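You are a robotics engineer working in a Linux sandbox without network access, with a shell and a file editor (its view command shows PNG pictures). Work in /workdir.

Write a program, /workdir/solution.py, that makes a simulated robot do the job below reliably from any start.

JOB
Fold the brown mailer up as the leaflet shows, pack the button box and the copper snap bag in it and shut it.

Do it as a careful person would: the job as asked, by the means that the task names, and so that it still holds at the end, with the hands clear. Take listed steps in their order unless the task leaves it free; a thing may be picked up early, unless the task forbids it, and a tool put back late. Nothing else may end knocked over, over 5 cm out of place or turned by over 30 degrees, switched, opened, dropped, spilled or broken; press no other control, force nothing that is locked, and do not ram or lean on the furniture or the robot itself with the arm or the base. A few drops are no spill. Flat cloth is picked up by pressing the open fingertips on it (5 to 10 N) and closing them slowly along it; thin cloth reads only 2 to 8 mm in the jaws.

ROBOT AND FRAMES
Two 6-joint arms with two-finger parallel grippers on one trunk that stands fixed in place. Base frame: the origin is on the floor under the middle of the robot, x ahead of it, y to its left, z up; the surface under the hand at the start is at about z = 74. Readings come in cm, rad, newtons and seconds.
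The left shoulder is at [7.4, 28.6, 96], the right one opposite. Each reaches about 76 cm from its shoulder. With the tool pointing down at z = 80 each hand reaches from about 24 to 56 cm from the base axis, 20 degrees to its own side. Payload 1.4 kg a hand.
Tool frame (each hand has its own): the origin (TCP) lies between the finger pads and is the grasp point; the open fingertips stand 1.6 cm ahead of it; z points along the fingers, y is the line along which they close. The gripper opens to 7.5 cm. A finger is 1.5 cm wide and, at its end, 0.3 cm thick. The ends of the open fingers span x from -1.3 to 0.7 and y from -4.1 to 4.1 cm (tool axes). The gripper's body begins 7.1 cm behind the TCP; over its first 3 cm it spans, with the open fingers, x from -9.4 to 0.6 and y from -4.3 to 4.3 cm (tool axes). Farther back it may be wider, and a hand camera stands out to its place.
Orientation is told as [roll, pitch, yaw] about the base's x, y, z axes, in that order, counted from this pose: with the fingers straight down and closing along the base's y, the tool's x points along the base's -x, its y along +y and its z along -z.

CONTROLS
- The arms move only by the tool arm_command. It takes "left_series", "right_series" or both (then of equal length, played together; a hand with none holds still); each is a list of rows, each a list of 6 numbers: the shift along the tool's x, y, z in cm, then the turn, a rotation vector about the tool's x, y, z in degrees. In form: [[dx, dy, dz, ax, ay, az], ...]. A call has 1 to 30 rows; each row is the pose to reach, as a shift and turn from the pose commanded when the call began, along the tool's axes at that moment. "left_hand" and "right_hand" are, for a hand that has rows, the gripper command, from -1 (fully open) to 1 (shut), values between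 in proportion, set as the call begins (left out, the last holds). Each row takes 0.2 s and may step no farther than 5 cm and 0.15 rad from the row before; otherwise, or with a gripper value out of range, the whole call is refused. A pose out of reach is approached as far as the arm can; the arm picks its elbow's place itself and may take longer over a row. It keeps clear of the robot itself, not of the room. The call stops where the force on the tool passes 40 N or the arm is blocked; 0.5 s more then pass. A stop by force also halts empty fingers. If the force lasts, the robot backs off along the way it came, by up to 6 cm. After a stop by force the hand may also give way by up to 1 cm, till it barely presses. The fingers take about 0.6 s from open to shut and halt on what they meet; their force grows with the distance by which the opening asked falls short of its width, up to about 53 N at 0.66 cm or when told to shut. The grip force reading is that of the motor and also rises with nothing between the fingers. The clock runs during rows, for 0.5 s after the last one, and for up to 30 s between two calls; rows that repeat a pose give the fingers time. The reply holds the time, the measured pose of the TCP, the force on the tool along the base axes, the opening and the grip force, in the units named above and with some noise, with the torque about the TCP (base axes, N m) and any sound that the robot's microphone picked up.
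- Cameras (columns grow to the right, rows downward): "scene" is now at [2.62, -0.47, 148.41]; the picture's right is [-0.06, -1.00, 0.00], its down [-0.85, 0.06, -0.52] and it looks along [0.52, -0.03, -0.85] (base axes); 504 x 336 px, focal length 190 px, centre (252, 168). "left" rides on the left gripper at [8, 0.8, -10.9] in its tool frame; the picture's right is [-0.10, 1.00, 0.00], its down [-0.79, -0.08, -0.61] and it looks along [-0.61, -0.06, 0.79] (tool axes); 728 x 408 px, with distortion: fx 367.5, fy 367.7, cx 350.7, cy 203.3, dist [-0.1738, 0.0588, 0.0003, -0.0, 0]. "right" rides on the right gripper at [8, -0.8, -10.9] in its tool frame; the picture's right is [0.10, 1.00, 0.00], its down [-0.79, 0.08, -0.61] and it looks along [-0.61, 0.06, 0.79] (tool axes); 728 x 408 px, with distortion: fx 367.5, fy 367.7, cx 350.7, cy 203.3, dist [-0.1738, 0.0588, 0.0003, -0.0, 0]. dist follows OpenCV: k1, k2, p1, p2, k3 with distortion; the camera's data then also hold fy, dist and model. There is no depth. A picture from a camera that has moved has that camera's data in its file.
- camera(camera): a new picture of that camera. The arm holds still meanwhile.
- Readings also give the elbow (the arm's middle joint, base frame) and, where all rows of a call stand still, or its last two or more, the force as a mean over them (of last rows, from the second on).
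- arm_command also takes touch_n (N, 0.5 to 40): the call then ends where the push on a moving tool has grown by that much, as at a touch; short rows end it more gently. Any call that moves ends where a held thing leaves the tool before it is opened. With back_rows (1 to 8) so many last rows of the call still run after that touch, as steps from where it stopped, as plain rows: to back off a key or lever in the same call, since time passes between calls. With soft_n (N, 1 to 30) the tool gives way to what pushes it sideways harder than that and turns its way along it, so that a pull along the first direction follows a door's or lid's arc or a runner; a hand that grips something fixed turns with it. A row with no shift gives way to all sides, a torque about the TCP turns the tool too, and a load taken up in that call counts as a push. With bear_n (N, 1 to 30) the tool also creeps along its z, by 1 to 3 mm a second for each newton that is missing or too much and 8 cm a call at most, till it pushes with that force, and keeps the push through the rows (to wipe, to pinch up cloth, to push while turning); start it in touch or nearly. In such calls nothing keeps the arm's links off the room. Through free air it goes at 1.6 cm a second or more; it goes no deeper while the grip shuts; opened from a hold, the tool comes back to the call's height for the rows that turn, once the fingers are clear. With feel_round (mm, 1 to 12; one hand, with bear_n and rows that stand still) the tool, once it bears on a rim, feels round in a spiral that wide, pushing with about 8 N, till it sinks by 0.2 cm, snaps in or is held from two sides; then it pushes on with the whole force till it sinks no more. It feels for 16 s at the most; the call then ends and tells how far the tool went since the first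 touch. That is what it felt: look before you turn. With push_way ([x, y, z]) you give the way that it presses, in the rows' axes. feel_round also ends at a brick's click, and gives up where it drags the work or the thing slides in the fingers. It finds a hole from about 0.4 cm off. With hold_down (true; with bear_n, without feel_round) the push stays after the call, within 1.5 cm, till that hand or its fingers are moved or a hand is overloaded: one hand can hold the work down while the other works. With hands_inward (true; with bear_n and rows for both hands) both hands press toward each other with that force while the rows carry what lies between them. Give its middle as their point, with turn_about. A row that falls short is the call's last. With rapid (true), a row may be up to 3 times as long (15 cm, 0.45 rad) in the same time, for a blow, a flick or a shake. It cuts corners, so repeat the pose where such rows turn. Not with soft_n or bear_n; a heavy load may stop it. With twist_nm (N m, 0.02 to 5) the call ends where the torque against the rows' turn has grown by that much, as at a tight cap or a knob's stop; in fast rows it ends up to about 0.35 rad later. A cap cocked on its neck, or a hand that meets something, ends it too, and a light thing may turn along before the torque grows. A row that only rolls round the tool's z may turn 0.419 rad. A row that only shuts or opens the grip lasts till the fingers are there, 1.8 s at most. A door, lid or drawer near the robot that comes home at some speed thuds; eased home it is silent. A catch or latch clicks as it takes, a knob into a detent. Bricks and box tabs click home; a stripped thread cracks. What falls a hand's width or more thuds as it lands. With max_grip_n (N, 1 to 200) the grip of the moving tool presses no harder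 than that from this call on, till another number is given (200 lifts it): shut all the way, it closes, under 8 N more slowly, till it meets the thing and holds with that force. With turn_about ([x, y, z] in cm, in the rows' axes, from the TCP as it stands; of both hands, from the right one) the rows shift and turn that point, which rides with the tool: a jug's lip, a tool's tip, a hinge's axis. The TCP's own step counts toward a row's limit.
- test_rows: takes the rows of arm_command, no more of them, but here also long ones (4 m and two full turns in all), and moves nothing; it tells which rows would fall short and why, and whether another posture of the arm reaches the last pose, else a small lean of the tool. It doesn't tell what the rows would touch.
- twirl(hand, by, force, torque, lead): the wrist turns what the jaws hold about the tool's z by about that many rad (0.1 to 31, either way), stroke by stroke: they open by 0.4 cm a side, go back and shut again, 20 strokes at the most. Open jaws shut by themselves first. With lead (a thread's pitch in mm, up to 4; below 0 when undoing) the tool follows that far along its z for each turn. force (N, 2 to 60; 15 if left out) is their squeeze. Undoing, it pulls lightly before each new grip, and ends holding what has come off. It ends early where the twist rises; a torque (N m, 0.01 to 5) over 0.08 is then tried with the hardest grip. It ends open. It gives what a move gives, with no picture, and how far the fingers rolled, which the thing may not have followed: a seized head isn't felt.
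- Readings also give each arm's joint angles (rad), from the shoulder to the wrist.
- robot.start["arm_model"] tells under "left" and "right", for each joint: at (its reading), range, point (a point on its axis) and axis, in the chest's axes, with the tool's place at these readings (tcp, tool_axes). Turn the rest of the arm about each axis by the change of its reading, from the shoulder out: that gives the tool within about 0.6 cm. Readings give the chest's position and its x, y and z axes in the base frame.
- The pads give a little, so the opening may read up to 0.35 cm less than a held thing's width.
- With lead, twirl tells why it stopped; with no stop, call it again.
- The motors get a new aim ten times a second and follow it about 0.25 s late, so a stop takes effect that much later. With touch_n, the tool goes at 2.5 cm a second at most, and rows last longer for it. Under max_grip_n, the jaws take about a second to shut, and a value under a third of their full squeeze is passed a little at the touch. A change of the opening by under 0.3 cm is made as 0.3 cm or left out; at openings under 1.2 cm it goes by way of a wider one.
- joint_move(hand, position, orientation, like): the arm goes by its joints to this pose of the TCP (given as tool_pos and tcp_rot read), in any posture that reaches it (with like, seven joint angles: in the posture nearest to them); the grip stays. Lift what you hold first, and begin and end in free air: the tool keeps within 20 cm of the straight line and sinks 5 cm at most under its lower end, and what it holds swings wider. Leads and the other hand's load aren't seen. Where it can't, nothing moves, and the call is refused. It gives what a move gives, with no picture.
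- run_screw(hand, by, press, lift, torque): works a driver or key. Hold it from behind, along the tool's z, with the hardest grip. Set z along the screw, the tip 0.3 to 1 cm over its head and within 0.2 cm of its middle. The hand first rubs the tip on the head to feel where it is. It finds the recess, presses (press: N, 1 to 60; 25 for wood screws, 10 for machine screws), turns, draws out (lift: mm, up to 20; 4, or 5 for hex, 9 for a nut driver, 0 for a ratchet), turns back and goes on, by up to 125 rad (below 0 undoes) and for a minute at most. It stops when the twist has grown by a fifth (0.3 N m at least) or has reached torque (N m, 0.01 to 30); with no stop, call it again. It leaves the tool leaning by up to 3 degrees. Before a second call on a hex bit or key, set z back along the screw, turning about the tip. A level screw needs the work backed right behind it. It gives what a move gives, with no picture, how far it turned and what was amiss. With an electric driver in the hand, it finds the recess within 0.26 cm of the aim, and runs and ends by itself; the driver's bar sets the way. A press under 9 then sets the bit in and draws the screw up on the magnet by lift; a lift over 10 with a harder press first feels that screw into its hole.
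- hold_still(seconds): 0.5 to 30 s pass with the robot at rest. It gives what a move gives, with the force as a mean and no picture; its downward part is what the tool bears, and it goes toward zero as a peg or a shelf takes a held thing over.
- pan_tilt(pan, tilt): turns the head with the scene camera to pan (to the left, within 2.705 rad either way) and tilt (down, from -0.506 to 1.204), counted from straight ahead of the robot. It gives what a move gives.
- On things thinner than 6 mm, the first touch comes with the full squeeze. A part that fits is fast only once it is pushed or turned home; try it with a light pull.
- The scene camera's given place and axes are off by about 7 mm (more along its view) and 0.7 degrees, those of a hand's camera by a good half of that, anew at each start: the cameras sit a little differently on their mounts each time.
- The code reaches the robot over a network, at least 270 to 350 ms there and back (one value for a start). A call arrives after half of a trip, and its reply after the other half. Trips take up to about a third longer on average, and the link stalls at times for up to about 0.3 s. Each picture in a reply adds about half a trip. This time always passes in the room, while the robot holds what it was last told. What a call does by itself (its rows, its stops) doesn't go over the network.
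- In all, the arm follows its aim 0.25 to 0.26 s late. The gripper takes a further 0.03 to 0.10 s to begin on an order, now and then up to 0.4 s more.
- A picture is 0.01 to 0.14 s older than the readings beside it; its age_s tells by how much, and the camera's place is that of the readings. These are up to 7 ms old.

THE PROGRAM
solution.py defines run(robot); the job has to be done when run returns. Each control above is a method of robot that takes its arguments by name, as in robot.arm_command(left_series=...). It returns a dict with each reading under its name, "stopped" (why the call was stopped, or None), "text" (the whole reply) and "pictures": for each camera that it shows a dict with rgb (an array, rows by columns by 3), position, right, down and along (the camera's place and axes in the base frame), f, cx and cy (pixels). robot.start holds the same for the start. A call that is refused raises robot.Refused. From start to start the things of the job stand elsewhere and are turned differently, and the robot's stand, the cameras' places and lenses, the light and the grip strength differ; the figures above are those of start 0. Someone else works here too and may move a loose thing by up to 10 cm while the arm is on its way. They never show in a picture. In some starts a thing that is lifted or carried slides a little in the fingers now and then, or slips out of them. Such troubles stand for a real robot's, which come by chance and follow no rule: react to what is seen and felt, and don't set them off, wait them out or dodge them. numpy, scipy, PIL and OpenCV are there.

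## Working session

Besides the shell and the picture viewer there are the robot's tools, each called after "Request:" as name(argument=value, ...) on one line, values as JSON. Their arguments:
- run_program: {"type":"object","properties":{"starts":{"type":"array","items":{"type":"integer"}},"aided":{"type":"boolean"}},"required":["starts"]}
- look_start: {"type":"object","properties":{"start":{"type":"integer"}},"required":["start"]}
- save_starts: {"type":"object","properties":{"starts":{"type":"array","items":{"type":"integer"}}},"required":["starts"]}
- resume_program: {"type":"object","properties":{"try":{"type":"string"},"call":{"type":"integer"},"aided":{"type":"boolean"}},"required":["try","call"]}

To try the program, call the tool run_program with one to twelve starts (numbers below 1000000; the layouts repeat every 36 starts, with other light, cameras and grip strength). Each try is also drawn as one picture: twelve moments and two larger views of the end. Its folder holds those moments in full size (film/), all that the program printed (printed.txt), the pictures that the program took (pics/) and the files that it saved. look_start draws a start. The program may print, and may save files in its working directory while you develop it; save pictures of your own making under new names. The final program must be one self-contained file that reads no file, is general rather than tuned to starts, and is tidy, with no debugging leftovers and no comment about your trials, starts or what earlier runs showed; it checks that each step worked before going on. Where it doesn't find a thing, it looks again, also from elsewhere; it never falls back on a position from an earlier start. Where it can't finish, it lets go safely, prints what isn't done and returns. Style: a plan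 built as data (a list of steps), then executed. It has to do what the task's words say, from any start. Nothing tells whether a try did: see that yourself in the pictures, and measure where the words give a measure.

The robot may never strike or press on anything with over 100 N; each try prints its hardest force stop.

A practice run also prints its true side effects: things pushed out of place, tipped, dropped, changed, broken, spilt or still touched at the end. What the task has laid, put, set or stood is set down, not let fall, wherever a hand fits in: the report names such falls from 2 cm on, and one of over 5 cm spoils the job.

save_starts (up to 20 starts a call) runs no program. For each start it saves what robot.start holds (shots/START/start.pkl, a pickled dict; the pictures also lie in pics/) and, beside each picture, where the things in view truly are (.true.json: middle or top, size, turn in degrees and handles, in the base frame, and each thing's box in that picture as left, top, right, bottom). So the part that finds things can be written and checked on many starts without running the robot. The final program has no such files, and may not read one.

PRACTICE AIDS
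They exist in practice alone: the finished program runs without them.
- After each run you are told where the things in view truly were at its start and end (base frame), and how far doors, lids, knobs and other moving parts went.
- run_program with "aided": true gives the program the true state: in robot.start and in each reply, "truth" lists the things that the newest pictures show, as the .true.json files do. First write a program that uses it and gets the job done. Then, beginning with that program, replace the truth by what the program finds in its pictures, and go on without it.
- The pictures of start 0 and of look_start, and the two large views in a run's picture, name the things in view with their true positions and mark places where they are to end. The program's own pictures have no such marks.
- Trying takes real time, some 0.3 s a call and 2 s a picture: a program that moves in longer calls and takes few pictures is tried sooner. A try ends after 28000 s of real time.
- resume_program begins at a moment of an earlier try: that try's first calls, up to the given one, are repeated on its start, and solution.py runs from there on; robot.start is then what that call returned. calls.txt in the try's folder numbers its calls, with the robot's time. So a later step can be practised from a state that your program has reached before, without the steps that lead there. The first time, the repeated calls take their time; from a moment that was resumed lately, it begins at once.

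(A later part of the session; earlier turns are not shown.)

```bash
cd /workdir; wc -l src/*; cat src/k_lid.py; cat src/l_plan.py
```

```text
   121 src/a_geom.py
   188 src/b_arm.py
    72 src/c_mailer.py
   101 src/d_hands.py
   391 src/e_vision.py
    94 src/f_items.py
   199 src/g_job.py
   124 src/h_place.py
   192 src/i_walls.py
   147 src/j_pack.py
   110 src/k_lid.py
    99 src/l_plan.py
   131 src/z_dev.py
  1969 total


# --------------------------------------------------------------------------------- shutting the lid

RIDDEN = 10.5      # the fingers come lower than this unless a wing has caught on a wall


def pushing(hand, lean, pitch):
    """The tool's z and x for a hand that leans to its own side and points ahead, camera to the robot."""
    z = from_side(hand, lean)[0]
    return z * cosd(pitch) + Y * sind(pitch), z * sind(pitch) - Y * cosd(pitch)


def upwards(k):
    """Direction that leans from the vertical towards the front wall by k."""
    return np.array([0, -sind(k), cosd(k)])


def push_wing(job, hand):
    """Swing a wing so far over that it springs back to just inside the wall; farther if it fell short before."""
    s, angle = SIDE[hand], job.folds[f'{hand} wing']
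    far = {'left': 172, 'right': 161}[hand] + (min(25, 1.7 * (95 - angle)) if angle > 60 else 0)

    def at(k, moment=0., radius=4.1, w=11.8):
        along, normal = np.array([s * cosd(k), -sind(k), 0]), np.array([-s * sind(k), -cosd(k), 0])
        point = [s * WING_CREASE, 5.25, w] + radius * along - (0.3 + 0.6 * abs(cosd(k))) * normal
        return tip_aim(point, *pushing(hand, 72, np.interp(k, [0, 150], [8, 42])), 0, moment / radius * normal)

    job.to(hand, at(-20, 0, 8, 15), 0)
    job.do(hand, [at(-20, 0, 7), at(-20)], shift=2)
    job.do(hand, [at(k, 7) for k in np.linspace(0, far, 13)])
    job.hands.wait(5)
    job.do(hand, [at(k) for k in np.linspace(150, 80, 6)] + [at(40, 0, 8)], shift=2.5)


def holding_tuck(job, hand):
    crease, u = LID_HINGE + LID_DEPTH * UP, 4.3 * SIDE[hand] * X
    upright = about(crease, X, job.folds['tuck']) @ tip_aim(crease + u + 2.9 * UP, *from_side(hand, 60)).T
    grip = Aim(upright, np.r_[-3 * UP, cross(crease + u - upright[:3, 3], -3 * UP)])
    return holding(job, hand, about(LID_HINGE, X, job.folds['lid']) @ grip, grip)


def fold_wing(job, hand):
    """The other hand holds the lid or, if its own wing is already in the way, the tuck flap."""
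    holder = OTHER[hand]
    with holding_tuck(job, holder) if job.folds[f'{holder} wing'] > 30 else holding_lid(job, holder, 5):
        push_wing(job, hand)


def fold_tuck(job):
    def at(k, moment=0., radius=4.3, u=3., higher=0.):
        point = LID_HINGE + [u, 0, LID_DEPTH + higher] + radius * upwards(k)
        return tip_aim(point - (0.45 + 0.3 * abs(cosd(k))) * upwards(k + 90),
                       *pushing('right', 62, np.interp(k, [0, 130], [8, 44])), 0, moment / radius * upwards(k + 90))

    with holding_lid(job, 'left', 5):
        job.to('right', at(-10, u=12, higher=6), 0)
        job.do('right', [at(-10, higher=4), at(-10)], shift=2)
        for start in (10, 45):      # the first push only softens the crease
            job.do('right', [at(k, 13.5) for k in np.linspace(start, 103, 8)])
            job.hands.wait(5)
            job.do('right', [at(80, 6), at(60), at(35)], shift=2.5)
        job.do('right', [at(35, u=12, higher=3)], shift=2.5)


def shut_lid(job):
    """Ride the lid down with the fingers astride its end, the front one keeping the tuck flap bent."""
    hand, hinge = 'right', LID_HINGE + 2 * X

    def finger(point, lean, offset, force):
        z = -upwards(lean) * cosd(28) - X * sind(28)
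        return tip_aim(point, z, X, offset * np.sign(frame(z, X)[1, 1]), force)

    def on_tuck(lid, tuck, lean, gap, force=(0, 0, 0), radius=3.7):
        point = hinge + LID_DEPTH * upwards(lid) + radius * upwards(lid + tuck) + 0.2 * upwards(lid + tuck - 90)
        return finger(point, lean, -gap / 2, force)

    def on_top(lid, lean, force=0., off=0.2):
        point = hinge + (LID_DEPTH - 2.8) * upwards(lid) + off * upwards(lid - 90)
        return finger(point, lean, 1.95, force * upwards(lid + 90))

    def riding(lid):
        weight = 15.5 / (LID_DEPTH * sind(lid) + 3.6 * sind(lid + 112))
        return on_tuck(lid, 112, np.interp(lid, [8, 30, 70], [-3, 2, 34]), 3.9, (0, 0.3, -weight), 3.6)

    start = on_tuck(job.folds['lid'], max(job.folds['tuck'], 60), 10, 4.6)
    job.to(hand, pose([0, 0.5, 4]) @ Aim(start.T), 4.6)
    job.do(hand, [start], shift=2)
    job.do(hand, [on_tuck(6, tuck, np.interp(tuck, [60, 110], [10, 0]), 4.6,
                          np.interp(tuck, [60, 100], [0.55, 3.65]) * upwards(tuck + 96))
                  for tuck in range(70, 111, 10)])
    bending = 3.9 * upwards(210)
    job.do(hand, [on_tuck(8, 112, -3, 3.9, bending + (1.31 - bending @ upwards(98)) * upwards(98), 3.6)] * 2, 3.9)
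    job.do(hand, [riding(lid) for lid in (15, 22, 30, 38, 46, 55, 62, 66, 70)])
    if job.height(hand) > RIDDEN:
        job.do(hand, [riding(lid) for lid in (55, 38, 22)] + [Aim(start.T), start.up(5)])
        raise Trouble('the lid caught on a wall')
    job.do(hand, [on_top(72, 15, 2), on_top(74, 5, 2), on_top(80, 5, 3), on_top(85, 5, 3), on_top(90, 5, 8)])
    job.hands.wait(8)
    job.do(hand, [on_top(90, 5, 0, 6)], shift=2)


def press_lid(job):
    at = lambda w, force=0.: tip_on(np.array([0, -3, 6.4 + w]), *from_side('right', 20), -force * UP)
    job.to('right', at(5), 0)
    job.do('right', [at(1)])
    job.do('right', [at(0), at(0, 10)], shift=0.4)
    job.hands.wait(4)
    job.pressed = job.height('right') < 6.9
    job.do('right', [at(0), at(5)])


# ----------------------------------------------------------------------------------------- the plan

LIFTED, STANDING, UPRIGHT, EAR_IN, SIDE_BENT, WING_IN, TUCK_BENT = 13, 65, 80, 75, 30, 89, 50
TRIES = 6

Step = namedtuple('Step', 'what act done changes')


def make_plan(job):
    """Stages of steps.  In a stage the first step not done is taken, until the last one is done."""
    def past(least, *names):
        return lambda: all(job.folds[name] > least for name in names)

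    def either(*tests):
        return lambda: any(test() for test in tests)

    def placing(what, act, goal, shift, turn):
        def done():
            leeway = max(1, job.tries[what] / 2.5)      # what does not get better has to do
            return job.lies_at(goal(job), shift * leeway, turn * leeway)
        return step(what, act, done, {})

    def step(what, act, done, changes=None, *arguments):
        return Step(what, lambda: act(job, *arguments), done, changes)

    def for_item(what, act, done, item, changes=None):
        return step(what.format(item.name), act, lambda: done(job, item), changes, item)

    def turning(shift, turn):
        return placing('turn the box to face the robot', turn_to_face, facing, shift, turn)

    plan = [[*(for_item('move the {} out of the way', move_aside, lies_clear, item) for item in job.items),
             placing('lay the blank sideways', lay_sideways, sideways, 3.5, 12)],
            [placing('lay the blank sideways', lay_sideways, sideways, 4.5, 15),
             step('lift the tuck flap', lift_flap, either(past(LIFTED, 'tuck'), past(25, 'back')),
                  {'tuck': 18}, 'tuck'),
             step('lift the front wall', lift_flap, past(LIFTED, 'front'), {'front': 18}, 'front'),
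             step('fold the front and back walls up', raise_front_and_back, past(UPRIGHT, 'front', 'back'),
                  {'front': 88, 'back': 87, **{name: -10 for name in NAMES if 'ear' in name}})]]
    for hand, wall in itertools.product(HANDS, ('front', 'back')):
        ear = f'{hand} {wall} ear'
        plan.append([turning(2, 4), step(f'fold the {ear} in', fold_ear, past(EAR_IN, ear), {ear: 84}, hand, wall)])
    for hand in HANDS[::-1]:
        outer, top, inner = f'{hand} outer', f'{hand} top', f'{hand} inner'
        plan.append([turning(3, 6),
                     step(f'fold the {hand} wall up', crease_side, past(SIDE_BENT, outer), {outer: 49, top: 49}, hand),
                     step(f'roll the {hand} wall in', roll_side, past(ROLLED, outer),
                          {outer: 90, top: 90, inner: 90}, hand)])
    for item in job.items:
        plan.append([turning(3, 6),
                     for_item('lay the {} ready', move_aside, lies_ready, item),
                     for_item('pack the {}', pack, lambda job, item: item.packed, item, changes={})])
    shut = {'lid': 90, 'tuck': 89}
    plan.append([turning(4.5, 8),
                 step('fold the right wing', fold_wing, past(WING_IN, 'right wing'), {'right wing': 94}, 'right'),
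                 step('fold the tuck flap', fold_tuck, either(past(TUCK_BENT, 'tuck'), past(30, 'left wing')),
                      {'tuck': 55}),
                 step('fold the left wing', fold_wing, past(WING_IN, 'left wing'), {'left wing': 92}, 'left'),
                 step('shut the lid', shut_lid, past(75, 'lid'), shut)])
    plan.append([step('press the lid home', press_lid, lambda: job.pressed and job.folds['lid'] > 85, shut)])
    return plan


def take_step(job, step):
    print(step.what)
    try:
        step.act()
    except Trouble as trouble:
        print(f'  {trouble}')
        job.let_go()
    if step.changes is not None:
        job.look(step.changes)


def run_stage(job, stage):
    job.tries.clear()
    while not stage[-1].done():
        step = next(step for step in stage if not step.done())
        job.tries[step.what] += 1
        if job.tries[step.what] > TRIES:
            raise Trouble(f'could not {step.what}')
        take_step(job, step)


def run(robot):
    job = Job(robot)
    plan = make_plan(job)
    try:
        job.survey()
        while plan:
            run_stage(job, plan[0])
            plan.pop(0)
    except Trouble as trouble:
        print(f'Stopped: {trouble}.  Not done: {"; ".join(stage[-1].what for stage in plan)}.')
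        job.let_go()
    else:
        print('The mailer is folded, packed and shut.')
```

```bash
cd /workdir; cat src/c_mailer.py src/d_hands.py src/g_job.py
```

```text
# -------------------------------------------------------------------------------------- the mailer

CARD = 0.3
HALF_LENGTH, HALF_WIDTH = 8.83, 5.17
FRONT_EDGE, LID_CREASE, TUCK_CREASE, TUCK_EDGE = 11.21, 11.27, 21.2, 26.75
EAR_CREASE, WING_CREASE = 8.47, 7.73
LID_HINGE = np.array([0, 5.2, 6.25])
LID_DEPTH = TUCK_CREASE - LID_CREASE


def arc(u, v, radius, start, end):
    return [tuple([u, v] + radius * polar(a)) for a in np.linspace(start, end, 5)]


def make_panels():
    """Name: parent, a point on the crease, the way across the crease, outline on the flat blank."""
    panels = {
        'bottom': (None, (0, 0), (0, 1), [(-8.83, -5.17), (8.83, -5.17), (8.83, 5.17), (-8.83, 5.17)]),
        'front': ('bottom', (0, -5.17), (0, -1), [(-8.5, -5.17), (-8.5, -11.21), *arc(0, -11.21, 1.12, 180, 0),
                                                  (8.5, -11.21), (8.5, -5.17)]),
        'back': ('bottom', (0, 5.17), (0, 1), [(-8.5, 5.17), (8.5, 5.17), (8.5, 11.3), (-8.5, 11.3)]),
        'lid': ('back', (0, 11.27), (0, 1), [(-7.73, 11.27), (7.73, 11.27), (7.73, 21.2), (-7.73, 21.2)]),
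        'tuck': ('lid', (0, 21.2), (0, 1), [(7.29, 21.2), *arc(5.09, 24.55, 2.2, 0, 90),
                                            *arc(-5.09, 24.55, 2.2, 90, 180), (-7.29, 21.2)])}
    paired = {
        'outer': ('bottom', [(8.83, -5.33), (14.93, -5.33), (14.93, 5.33), (8.83, 5.33)]),
        'top': ('outer', [(14.93, -5.33), (15.6, -5.33), (15.6, 5.33), (14.93, 5.33)]),
        'inner': ('top', [(15.6, -4.94), (21.59, -4.65), (21.59, 4.65), (15.6, 4.94)]),
        'back ear': ('back', [(8.47, 5.6), (12.9, 5.6), (13.25, 5.95), (13.25, 9.6), (10.7, 11.02), (8.47, 11.19)]),
        'front ear': ('front', [(8.47, -11.09), (10.7, -10.94), (13.23, -9.5), (13.23, -5.92), (12.9, -5.57),
                                (8.47, -5.57)]),
        'wing': ('lid', [(7.73, 11.6), (8.7, 11.8), (9.6, 12.15), (10.5, 12.8), (11.3, 13.6), (12.2, 14.77),
                         (12.95, 16.0), (12.95, 18.97), (7.73, 20.83)])}
    for hand, s in SIDE.items():
        for name, (parent, outline) in paired.items():
            parent = f'{hand} {parent}' if parent in paired else parent
            panels[f'{hand} {name}'] = (parent, (s * outline[0][0], 0), (s, 0), [(s * u, v) for u, v in outline][::s])
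    return panels


PANELS = make_panels()
NAMES = list(PANELS)
PARENT = [-1] + [NAMES.index(PANELS[name][0]) for name in NAMES[1:]]
CARRIES = np.linalg.inv(np.eye(len(NAMES)) - np.equal.outer(range(len(NAMES)), PARENT)) > 0.5
CREASE_POINT = np.array([[*p[1], 0.] for p in PANELS.values()])
CREASE_AXIS = np.array([[p[2][1], -p[2][0], 0.] for p in PANELS.values()])
OUTLINES = [np.array(p[3]) for p in PANELS.values()]


def panel_frames(folds):
    """Frames that take points of the flat blank to the folded mailer; folds: name -> angle."""
    frames = [pose([0, 0, CARD / 2])]
    for i in range(1, len(NAMES)):
        frames.append(frames[PARENT[i]] @ about(CREASE_POINT[i], CREASE_AXIS[i], folds.get(NAMES[i], 0)))
    return np.array(frames)


def place_points(frames, owners, points):
    return np.einsum('nij,nj->ni', frames[owners, :3, :3], points) + frames[owners, :3, 3]


def make_skin():
    points = grid(np.arange(-21.5, 22, 0.6), np.arange(-11.1, 27, 0.6), [0.])
    found = [np.flatnonzero(inside(outline, points)) for outline in OUTLINES]
    return np.repeat(np.arange(len(NAMES)), [len(k) for k in found]), points[np.concatenate(found)]


SKIN_OWNER, SKIN = make_skin()


def mailer_points(M, folds):
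    return apply(M, place_points(panel_frames(folds), SKIN_OWNER, SKIN))


# --------------------------------------------------------------------------------------- the hands

class Hands:
    """Leads the two tools along Aims, given what is known of the errors in their readings."""

    def __init__(self, robot):
        self.robot, self.reply, self.clicks, self.adrift = robot, robot.start, 0, set()
        self.errors = {hand: np.zeros(12) for hand in HANDS}
        self.way = {hand: np.zeros(6) for hand in HANDS}
        self.command = {hand: self.read(hand) for hand in HANDS}
        self.goal = {hand: Aim(self.true(hand)) for hand in HANDS}

    def call(self, control, **arguments):
        try:
            reply = getattr(self.robot, control)(**arguments)
        except self.robot.Refused as refusal:
            raise Trouble(f'{control} was refused: {refusal}')
        if 'left_tool_pos' in reply:
            self.reply = reply
        self.clicks += 'click' in reply['text']
        return reply

    def wait(self, seconds):
        self.call('hold_still', seconds=seconds)

    def gap(self, hand):
        return self.reply[f'{hand}_finger_gap']

    def read(self, hand):
        R = Rotation.from_euler('xyz', self.reply[f'{hand}_tcp_rot']).as_matrix() @ TOOL_DOWN
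        return pose(self.reply[f'{hand}_tool_pos'], R)

    def true(self, hand):
        q = joints_for(hand, self.read(hand))[0]
        lag = np.degrees(joints_for(hand, self.command[hand])[0] - q)
        load = STIFFNESS * (lag - np.clip(lag, -FRICTION, FRICTION))
        return true_pose(hand, q - np.radians(SAG * load), self.way[hand], self.errors[hand])

    def joints(self, hand, aim):
        """Joint angles to ask for, so that the tool comes to the aim and exerts its wrench."""
        T = aim.T
        for _ in range(3):
            T = T @ inverse(true_pose(hand, joints_for(hand, T)[0], 0, self.errors[hand])) @ aim.T
        q = joints_for(hand, T)[0]
        return q + np.radians((1 / STIFFNESS + SAG) * joint_torques(hand, q, aim.wrench))

    def swing_to(self, hand, T):
        """Go by the robot's own joint move, which needs no knowledge of the last command."""
        turn = Rotation.from_matrix(T[:3, :3] @ TOOL_DOWN).as_euler('xyz')
        self.call('joint_move', hand=hand, position=T[:3, 3].tolist(), orientation=turn.tolist())
        self.command[hand] = T
        self.goal[hand] = Aim(self.true(hand))
        self.adrift.discard(hand)

    def move(self, paths, gaps=None, shift=1.5, turn=5.7, **options):
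        """Go through the Aims of one hand or both; False if a held thing left the tool on the way."""
        commands = {}
        for hand, aims in in_step(self.goal, paths, shift, turn).items():
            last, commands[hand] = self.joints(hand, self.goal[hand]), []
            for aim in aims:
                q = self.joints(hand, aim)
                self.way[hand], last = np.clip(self.way[hand] + np.degrees(q - last) / 0.15, -1, 1), q
                q = np.clip(q + np.radians((FRICTION + PLAY) * self.way[hand]), *(JOINT_RANGE + [0.01, -0.01]).T)
                commands[hand].append(Aim(forward(hand, q)))
            self.goal[hand] = aims[-1]
        options.update({f'{hand}_hand': float(np.clip(1 - gap / 3.75, -1, 1)) for hand, gap in (gaps or {}).items()})
        stop = self.play(commands, options)
        if stop:
            self.goal = {hand: Aim(self.true(hand)) for hand in HANDS}
        if stop and 'held thing' not in stop:
            raise Trouble(stop)
        return not stop

    def play(self, rows, options):
        """Send commanded poses, and go on after a jolt or two; gives the reason if it had to stop."""
        jolts = 0
        while any(rows.values()):
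            rows = in_step({hand: Aim(T) for hand, T in self.command.items()}, rows, 4.9, 8.5)
            series = {f'{hand}_series': [untwist(inverse(self.command[hand]) @ row.T).tolist() for row in path[:30]]
                      for hand, path in rows.items()}
            reply = self.call('arm_command', **series, **options)
            stop = reply['stopped']
            self.adrift |= {hand for hand in rows if f'{hand} hand out of reach' in reply['text']}
            if not stop:
                self.command.update({hand: path[:30][-1].T for hand, path in rows.items()})
                rows = {hand: path[30:] for hand, path in rows.items()}
                if max(map(float, re.findall(r'short by ([\d.]+) cm', reply['text'])), default=0) > 2.5:
                    self.command.update({hand: self.read(hand) for hand in self.adrift})
                    return 'a pose was out of reach'
                continue
            row, jolts = re.search(r'row (\d+)', stop), jolts + 1
            rows = {hand: rows[hand][int(row[1]) - 1:] if row and hand in rows else [Aim(T)]
                    for hand, T in self.command.items()}
            self.command = {hand: self.read(hand) for hand in HANDS}
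            if jolts > 2 or not row or 'force' not in stop:
                return stop
            back = in_step({hand: Aim(T) for hand, T in self.command.items()},
                           {hand: path[:1] for hand, path in rows.items()}, 1.2, 3)
            rows = {hand: back[hand] + path[1:] for hand, path in rows.items()}


# ------------------------------------------------------------------------------ looking and moving

LOOKOUT = {hand: sighting(hand, np.array([43, 0, 79]), 25, 10, -50, 45) for hand in HANDS}
LID_LOOKOUT = {hand: sighting(hand, np.array([46, 0, 84]), 20, 20, 10, 35, (-0.55, 0.65)) for hand in HANDS}
CALIBRATION_VIEWS = [(25, 10, -50, 45), (20, 0, -110, 34), (20, 20, -30, 34), (55, 20, 30, 34), (40, 0, 30, 26)]
BLANK_MIDDLE = np.array([0, 6, 0])
ELBOW_ROOM = 47     # how far from the mailer's middle the wrists come down


class Room:
    """The table: its near edge, how far it is clear ahead, the middle of its clear width, and other things on it."""

    def __init__(self, view, own_points):
        self.sheet = sheet = Sheet([50, 0], np.array([35, 75]), 1)
        x, y, _ = sheet.points.T.reshape(3, *sheet.shape)
        hue, card, free = view.lay(sheet, gaussian_filter(view.hue, 1), gaussian_filter(view.card, 1.5), view.free)
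        own = (cKDTree(own_points[:, :2]).query(sheet.points[:, :2])[0] < 3).reshape(sheet.shape)
        known = (free > 0.5) & ~own
        unlike = np.abs(hue - view.table_hue) + (card > 0.5)      # pale wood looks like card
        wood, other = known & (unlike < 0.11), known & (unlike > 0.16)
        share = lambda part, axis: (wood & part).sum(axis) / ((known & part).sum(axis) + 1)
        self.edge = x[np.argmax(share(np.abs(y) < 40, 1) > 0.6), 0] + 1
        ends = y[0, share((x > self.edge) & (x < self.edge + 35), 0) > 0.2]
        inset = np.min([x - self.edge, y - ends.min(initial=0), ends.max(initial=0) - y], axis=0)
        clutter = other & (inset > 3)       # the edges may run a little aslant
        self.far = x[((clutter & (np.abs(y) < 25)).sum(1) > 8) & (x[:, 0] > self.edge + 25), 0].min(initial=85)
        left, right = ((s * y)[clutter & (x < 55) & (s * y > 30)].min(initial=ELBOW_ROOM) for s in (1, -1))
        self.middle = np.clip(left - right, -5, 5)
        self.space = distance_transform_edt(np.pad((inset > 0) & ~other & (free > 0.5), 1))[1:-1, 1:-1]
        self.obstacles = np.vstack([sheet.points[clutter.ravel()] + h * UP for h in range(1, 14, 3)])

    def margin(self, points):
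        """How far points keep from the table's edges and from other things."""
        return map_coordinates(self.space, (points[:, :2] - self.sheet.corner).T, order=1)


class Job:
    """What is known of the mailer, the things and the room, and ways to move among them."""

    def __init__(self, robot):
        self.hands = Hands(robot)
        self.eyes = Eyes(self.hands)
        self.items, self.room, self.load, self.pressed = make_items(), None, None, False
        self.tries = Counter()      # of each step of the present stage

    @property
    def M(self):
        return on_table(*self.eyes.state[STAND])

    @property
    def folds(self):
        return dict(zip(NAMES[1:], self.eyes.state[FOLDS]))

    def height(self, hand):
        """Of the fingertips over the table."""
        return apply(self.hands.true(hand), FINGERTIP * UP)[2] - TABLE

    def obstacles(self, without=None):
        things = [item.points(item.T) for item in self.items if item.T is not None and item is not without]
        return np.vstack([mailer_points(self.M, self.folds), self.room.obstacles, *things])

    def route(self, hand, aim, gap, others):
        """The simplest way through the air that keeps clear of everything, else the clearest."""
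        start, tree = self.hands.goal[hand], cKDTree(others)
        load = self.load.points(self.load.in_hand) if self.load and self.load.hand == hand else np.zeros((0, 3))

        def clearance(T):
            points = np.vstack([arm_points(hand, T, gap), apply(T, load)])
            return min(tree.query(points, distance_upper_bound=4)[0].min(), points[:, 2].min() - TABLE,
                       reach_margin(hand, T) + 3)

        ends = [(end.T[:3, 3], clearance(end.T)) for end in (start, aim)]
        wanted = lambda T: min(3, *(there + 0.25 * np.linalg.norm(T[:3, 3] - at) for at, there in ends)) - 0.4
        halfway = (joints_for(hand, start.T)[0] + joints_for(hand, aim.T)[0]) / 2
        detours = [Aim(forward(hand, halfway + q)) for q in np.random.default_rng(0).normal(0, 0.35, (40, 6))]
        best, direct = (-np.inf, [aim.T]), start.towards(aim, 4)[:-1] if len(load) else []    # a load is kept level
        for vias in (direct, [aim.up(8)], [start.up(8)], [start.up(8), aim.up(8)], [start.back(8), aim.back(8)],
                     [start.up(16), aim.up(16)], [LOOKOUT[hand]], [start.up(8), LOOKOUT[hand], aim.up(8)],
                     *([via, aim.up(6)] for via in detours), *([start.back(6), via, aim.back(6)] for via in detours)):
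            if all(reach_margin(hand, via.T) > 0 for via in vias):
                stops = [start, *vias, aim]
                path = [T for a, b in zip(stops, stops[1:]) for T in joint_path(hand, a.T, b.T, 0.09)]
                slacks = list(itertools.takewhile(lambda s: s > best[0], (clearance(T) - wanted(T) for T in path)))
                if len(slacks) == len(path):
                    best = min(slacks), path
                if best[0] > (0 if len(vias) < 2 else -0.5):
                    break
        return [Aim(T) for T in best[1]]

    def fly(self, aims, gaps=None):
        """Go through free air to Aims in the base frame."""
        paths, hands = {}, self.hands
        for hand, aim in aims.items():
            other = OTHER[hand]
            others = [self.obstacles(self.load), arm_points(other, aims.get(other, hands.goal[other]).T, 4)]
            paths[hand] = self.route(hand, aim, (gaps or {}).get(hand, hands.gap(hand)), np.vstack(others))
        hands.move(paths, gaps, 4.6, 8)
        for hand in aims:
            if hand in hands.adrift or np.linalg.norm((hands.read(hand) - hands.command[hand])[:3, 3]) > 2.5:
                with contextlib.suppress(Trouble):
                    hands.swing_to(hand, hands.command[hand])

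    def to(self, hand, aim, gap):
        """Fly to an Aim in the mailer's frame."""
        self.fly({hand: self.M @ aim}, {hand: gap})

    def both(self, paths, gaps=None, **options):
        """Go through Aims in the mailer's frame, to their end even if the card leaves the fingers."""
        paths = {hand: [self.M @ aim for aim in path] for hand, path in paths.items()}
        if not self.hands.move(paths, gaps, **options):
            self.hands.move({hand: path[-1:] for hand, path in paths.items()}, gaps, **options)

    def do(self, hand, path, gap=None, **options):
        self.both({hand: path}, None if gap is None else {hand: gap}, **options)

    def let_go(self):
        """Set down what is carried, ease the fingers and draw back each hand that is near something."""
        hands, tree = self.hands, cKDTree(self.obstacles())
        for hand in HANDS:
            here = Aim(hands.true(hand))
            if self.load and self.load.hand == hand:
                here = here.up(min(0, TABLE + 2 - here.T[2, 3]))
                self.load.T, self.load = None, None
            if min(tree.query(here.T[:3, 3])[0], here.T[2, 3] - TABLE) < 5:
                gap = {hand: min(7.5, hands.gap(hand) + 2)}
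                for path, gaps in (([here], None), ([here] * 3, gap), ([here.back(4), here.back(6).up(4)], None)):
                    with contextlib.suppress(Trouble):
                        hands.move({hand: path}, gaps, max_grip_n=200 if gaps else 30)

    def find_blank(self):
        """Look for the flat blank with the head, and again with the head and the arms turned elsewhere."""
        for aims, pan, tilt in ((RAISED, 0., 1.), (RAISED, 0.15, 0.9), (PARKED, -0.15, 1.1), (PARKED, 0., 1.)):
            for hand in HANDS:
                self.hands.swing_to(hand, aims[hand].T)
            self.hands.call('pan_tilt', pan=pan, tilt=tilt)
            self.eyes.forget()
            view = self.eyes.take('scene')
            if self.eyes.find_blank(view):
                return view
        raise Trouble('the blank is not to be seen')

    def take_in(self, view):
        """Find the things and the free table in a view of the head, by what is now known of its errors."""
        view.C = self.eyes.place(view, self.eyes.state[ERRORS['scene']])
        own = [item.points(item.T) for item in self.items if item.find(view)]
        self.room = Room(view, np.vstack([mailer_points(self.M, {}), *own]))

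    def survey(self):
        """Find the blank, the things and the free table, and learn the errors of the arms and cameras."""
        for _ in range(3):
            view = self.find_blank()
            self.take_in(view)
            middle, learnt = np.clip(apply(self.M, BLANK_MIDDLE), [41, -8, 0], [48, 8, TABLE]), []
            for sight in CALIBRATION_VIEWS:
                self.fly({hand: sighting(hand, middle - 2 * SIDE[hand] * Y, *sight) for hand in HANDS})
                learnt.append([self.eyes.calibrate(self.eyes.take(hand)) for hand in HANDS])
            before = self.M
            if np.sum(learnt, axis=0).min() >= 3 and self.try_look({}) and self.lies_at(before, 1, 3):
                return self.take_in(view)
        raise Trouble('the blank was not made out from near, or did not lie still')

    def lies_at(self, goal, shift, turn):
        off = inverse(goal) @ self.M
        return np.linalg.norm(off[:2, 3]) < shift and abs(yaw_of(off)) < turn

    def try_look(self, changes):
        """See where the mailer is now and how far its folds have gone; False if it is not made out."""
        at_lid = 'lid' in changes or any('wing' in name for name in changes) or self.folds['right wing'] > 30
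        for aims in (LID_LOOKOUT, LOOKOUT)[::1 if at_lid else -1]:
            self.fly(aims)
            if max(map(self.hands.gap, HANDS)) > 1:
                self.hands.move({hand: [aims[hand]] * 2 for hand in HANDS}, dict.fromkeys(HANDS, 0))
            views = [self.eyes.take(camera) for camera in ('scene', *HANDS)]
            if self.eyes.track(views, changes):
                for item in self.items:
                    if item.T is None and self.folds['left outer'] > ROLLED and not item.packed:
                        item.packed = item.lies_in(self.M, views)
                return True
        return False

    def look(self, changes):
        if not self.try_look(changes):
            raise Trouble('the mailer is not to be made out')

    def view_beside_mailer(self, camera):
        view = self.eyes.take(camera)
        corners = place_points(state_frames(self.eyes.state), CORNER_OWNER, CORNERS)
        view.hide([corners[CORNER_OWNER == i] for i in range(len(NAMES))], 3)
        return view

    def find(self, item):
        """Look for a thing with the head, the arms out of its way in turn, and then with the hands."""
        for aims, cameras in ((RAISED, ['scene']), (LOOKOUT, ['scene', *HANDS]), (PARKED, ['scene'])):
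            self.fly(aims)
            if any(item.find(self.view_beside_mailer(camera)) for camera in cameras):
                return
        raise Trouble(f'the {item.name} is not to be seen')
```

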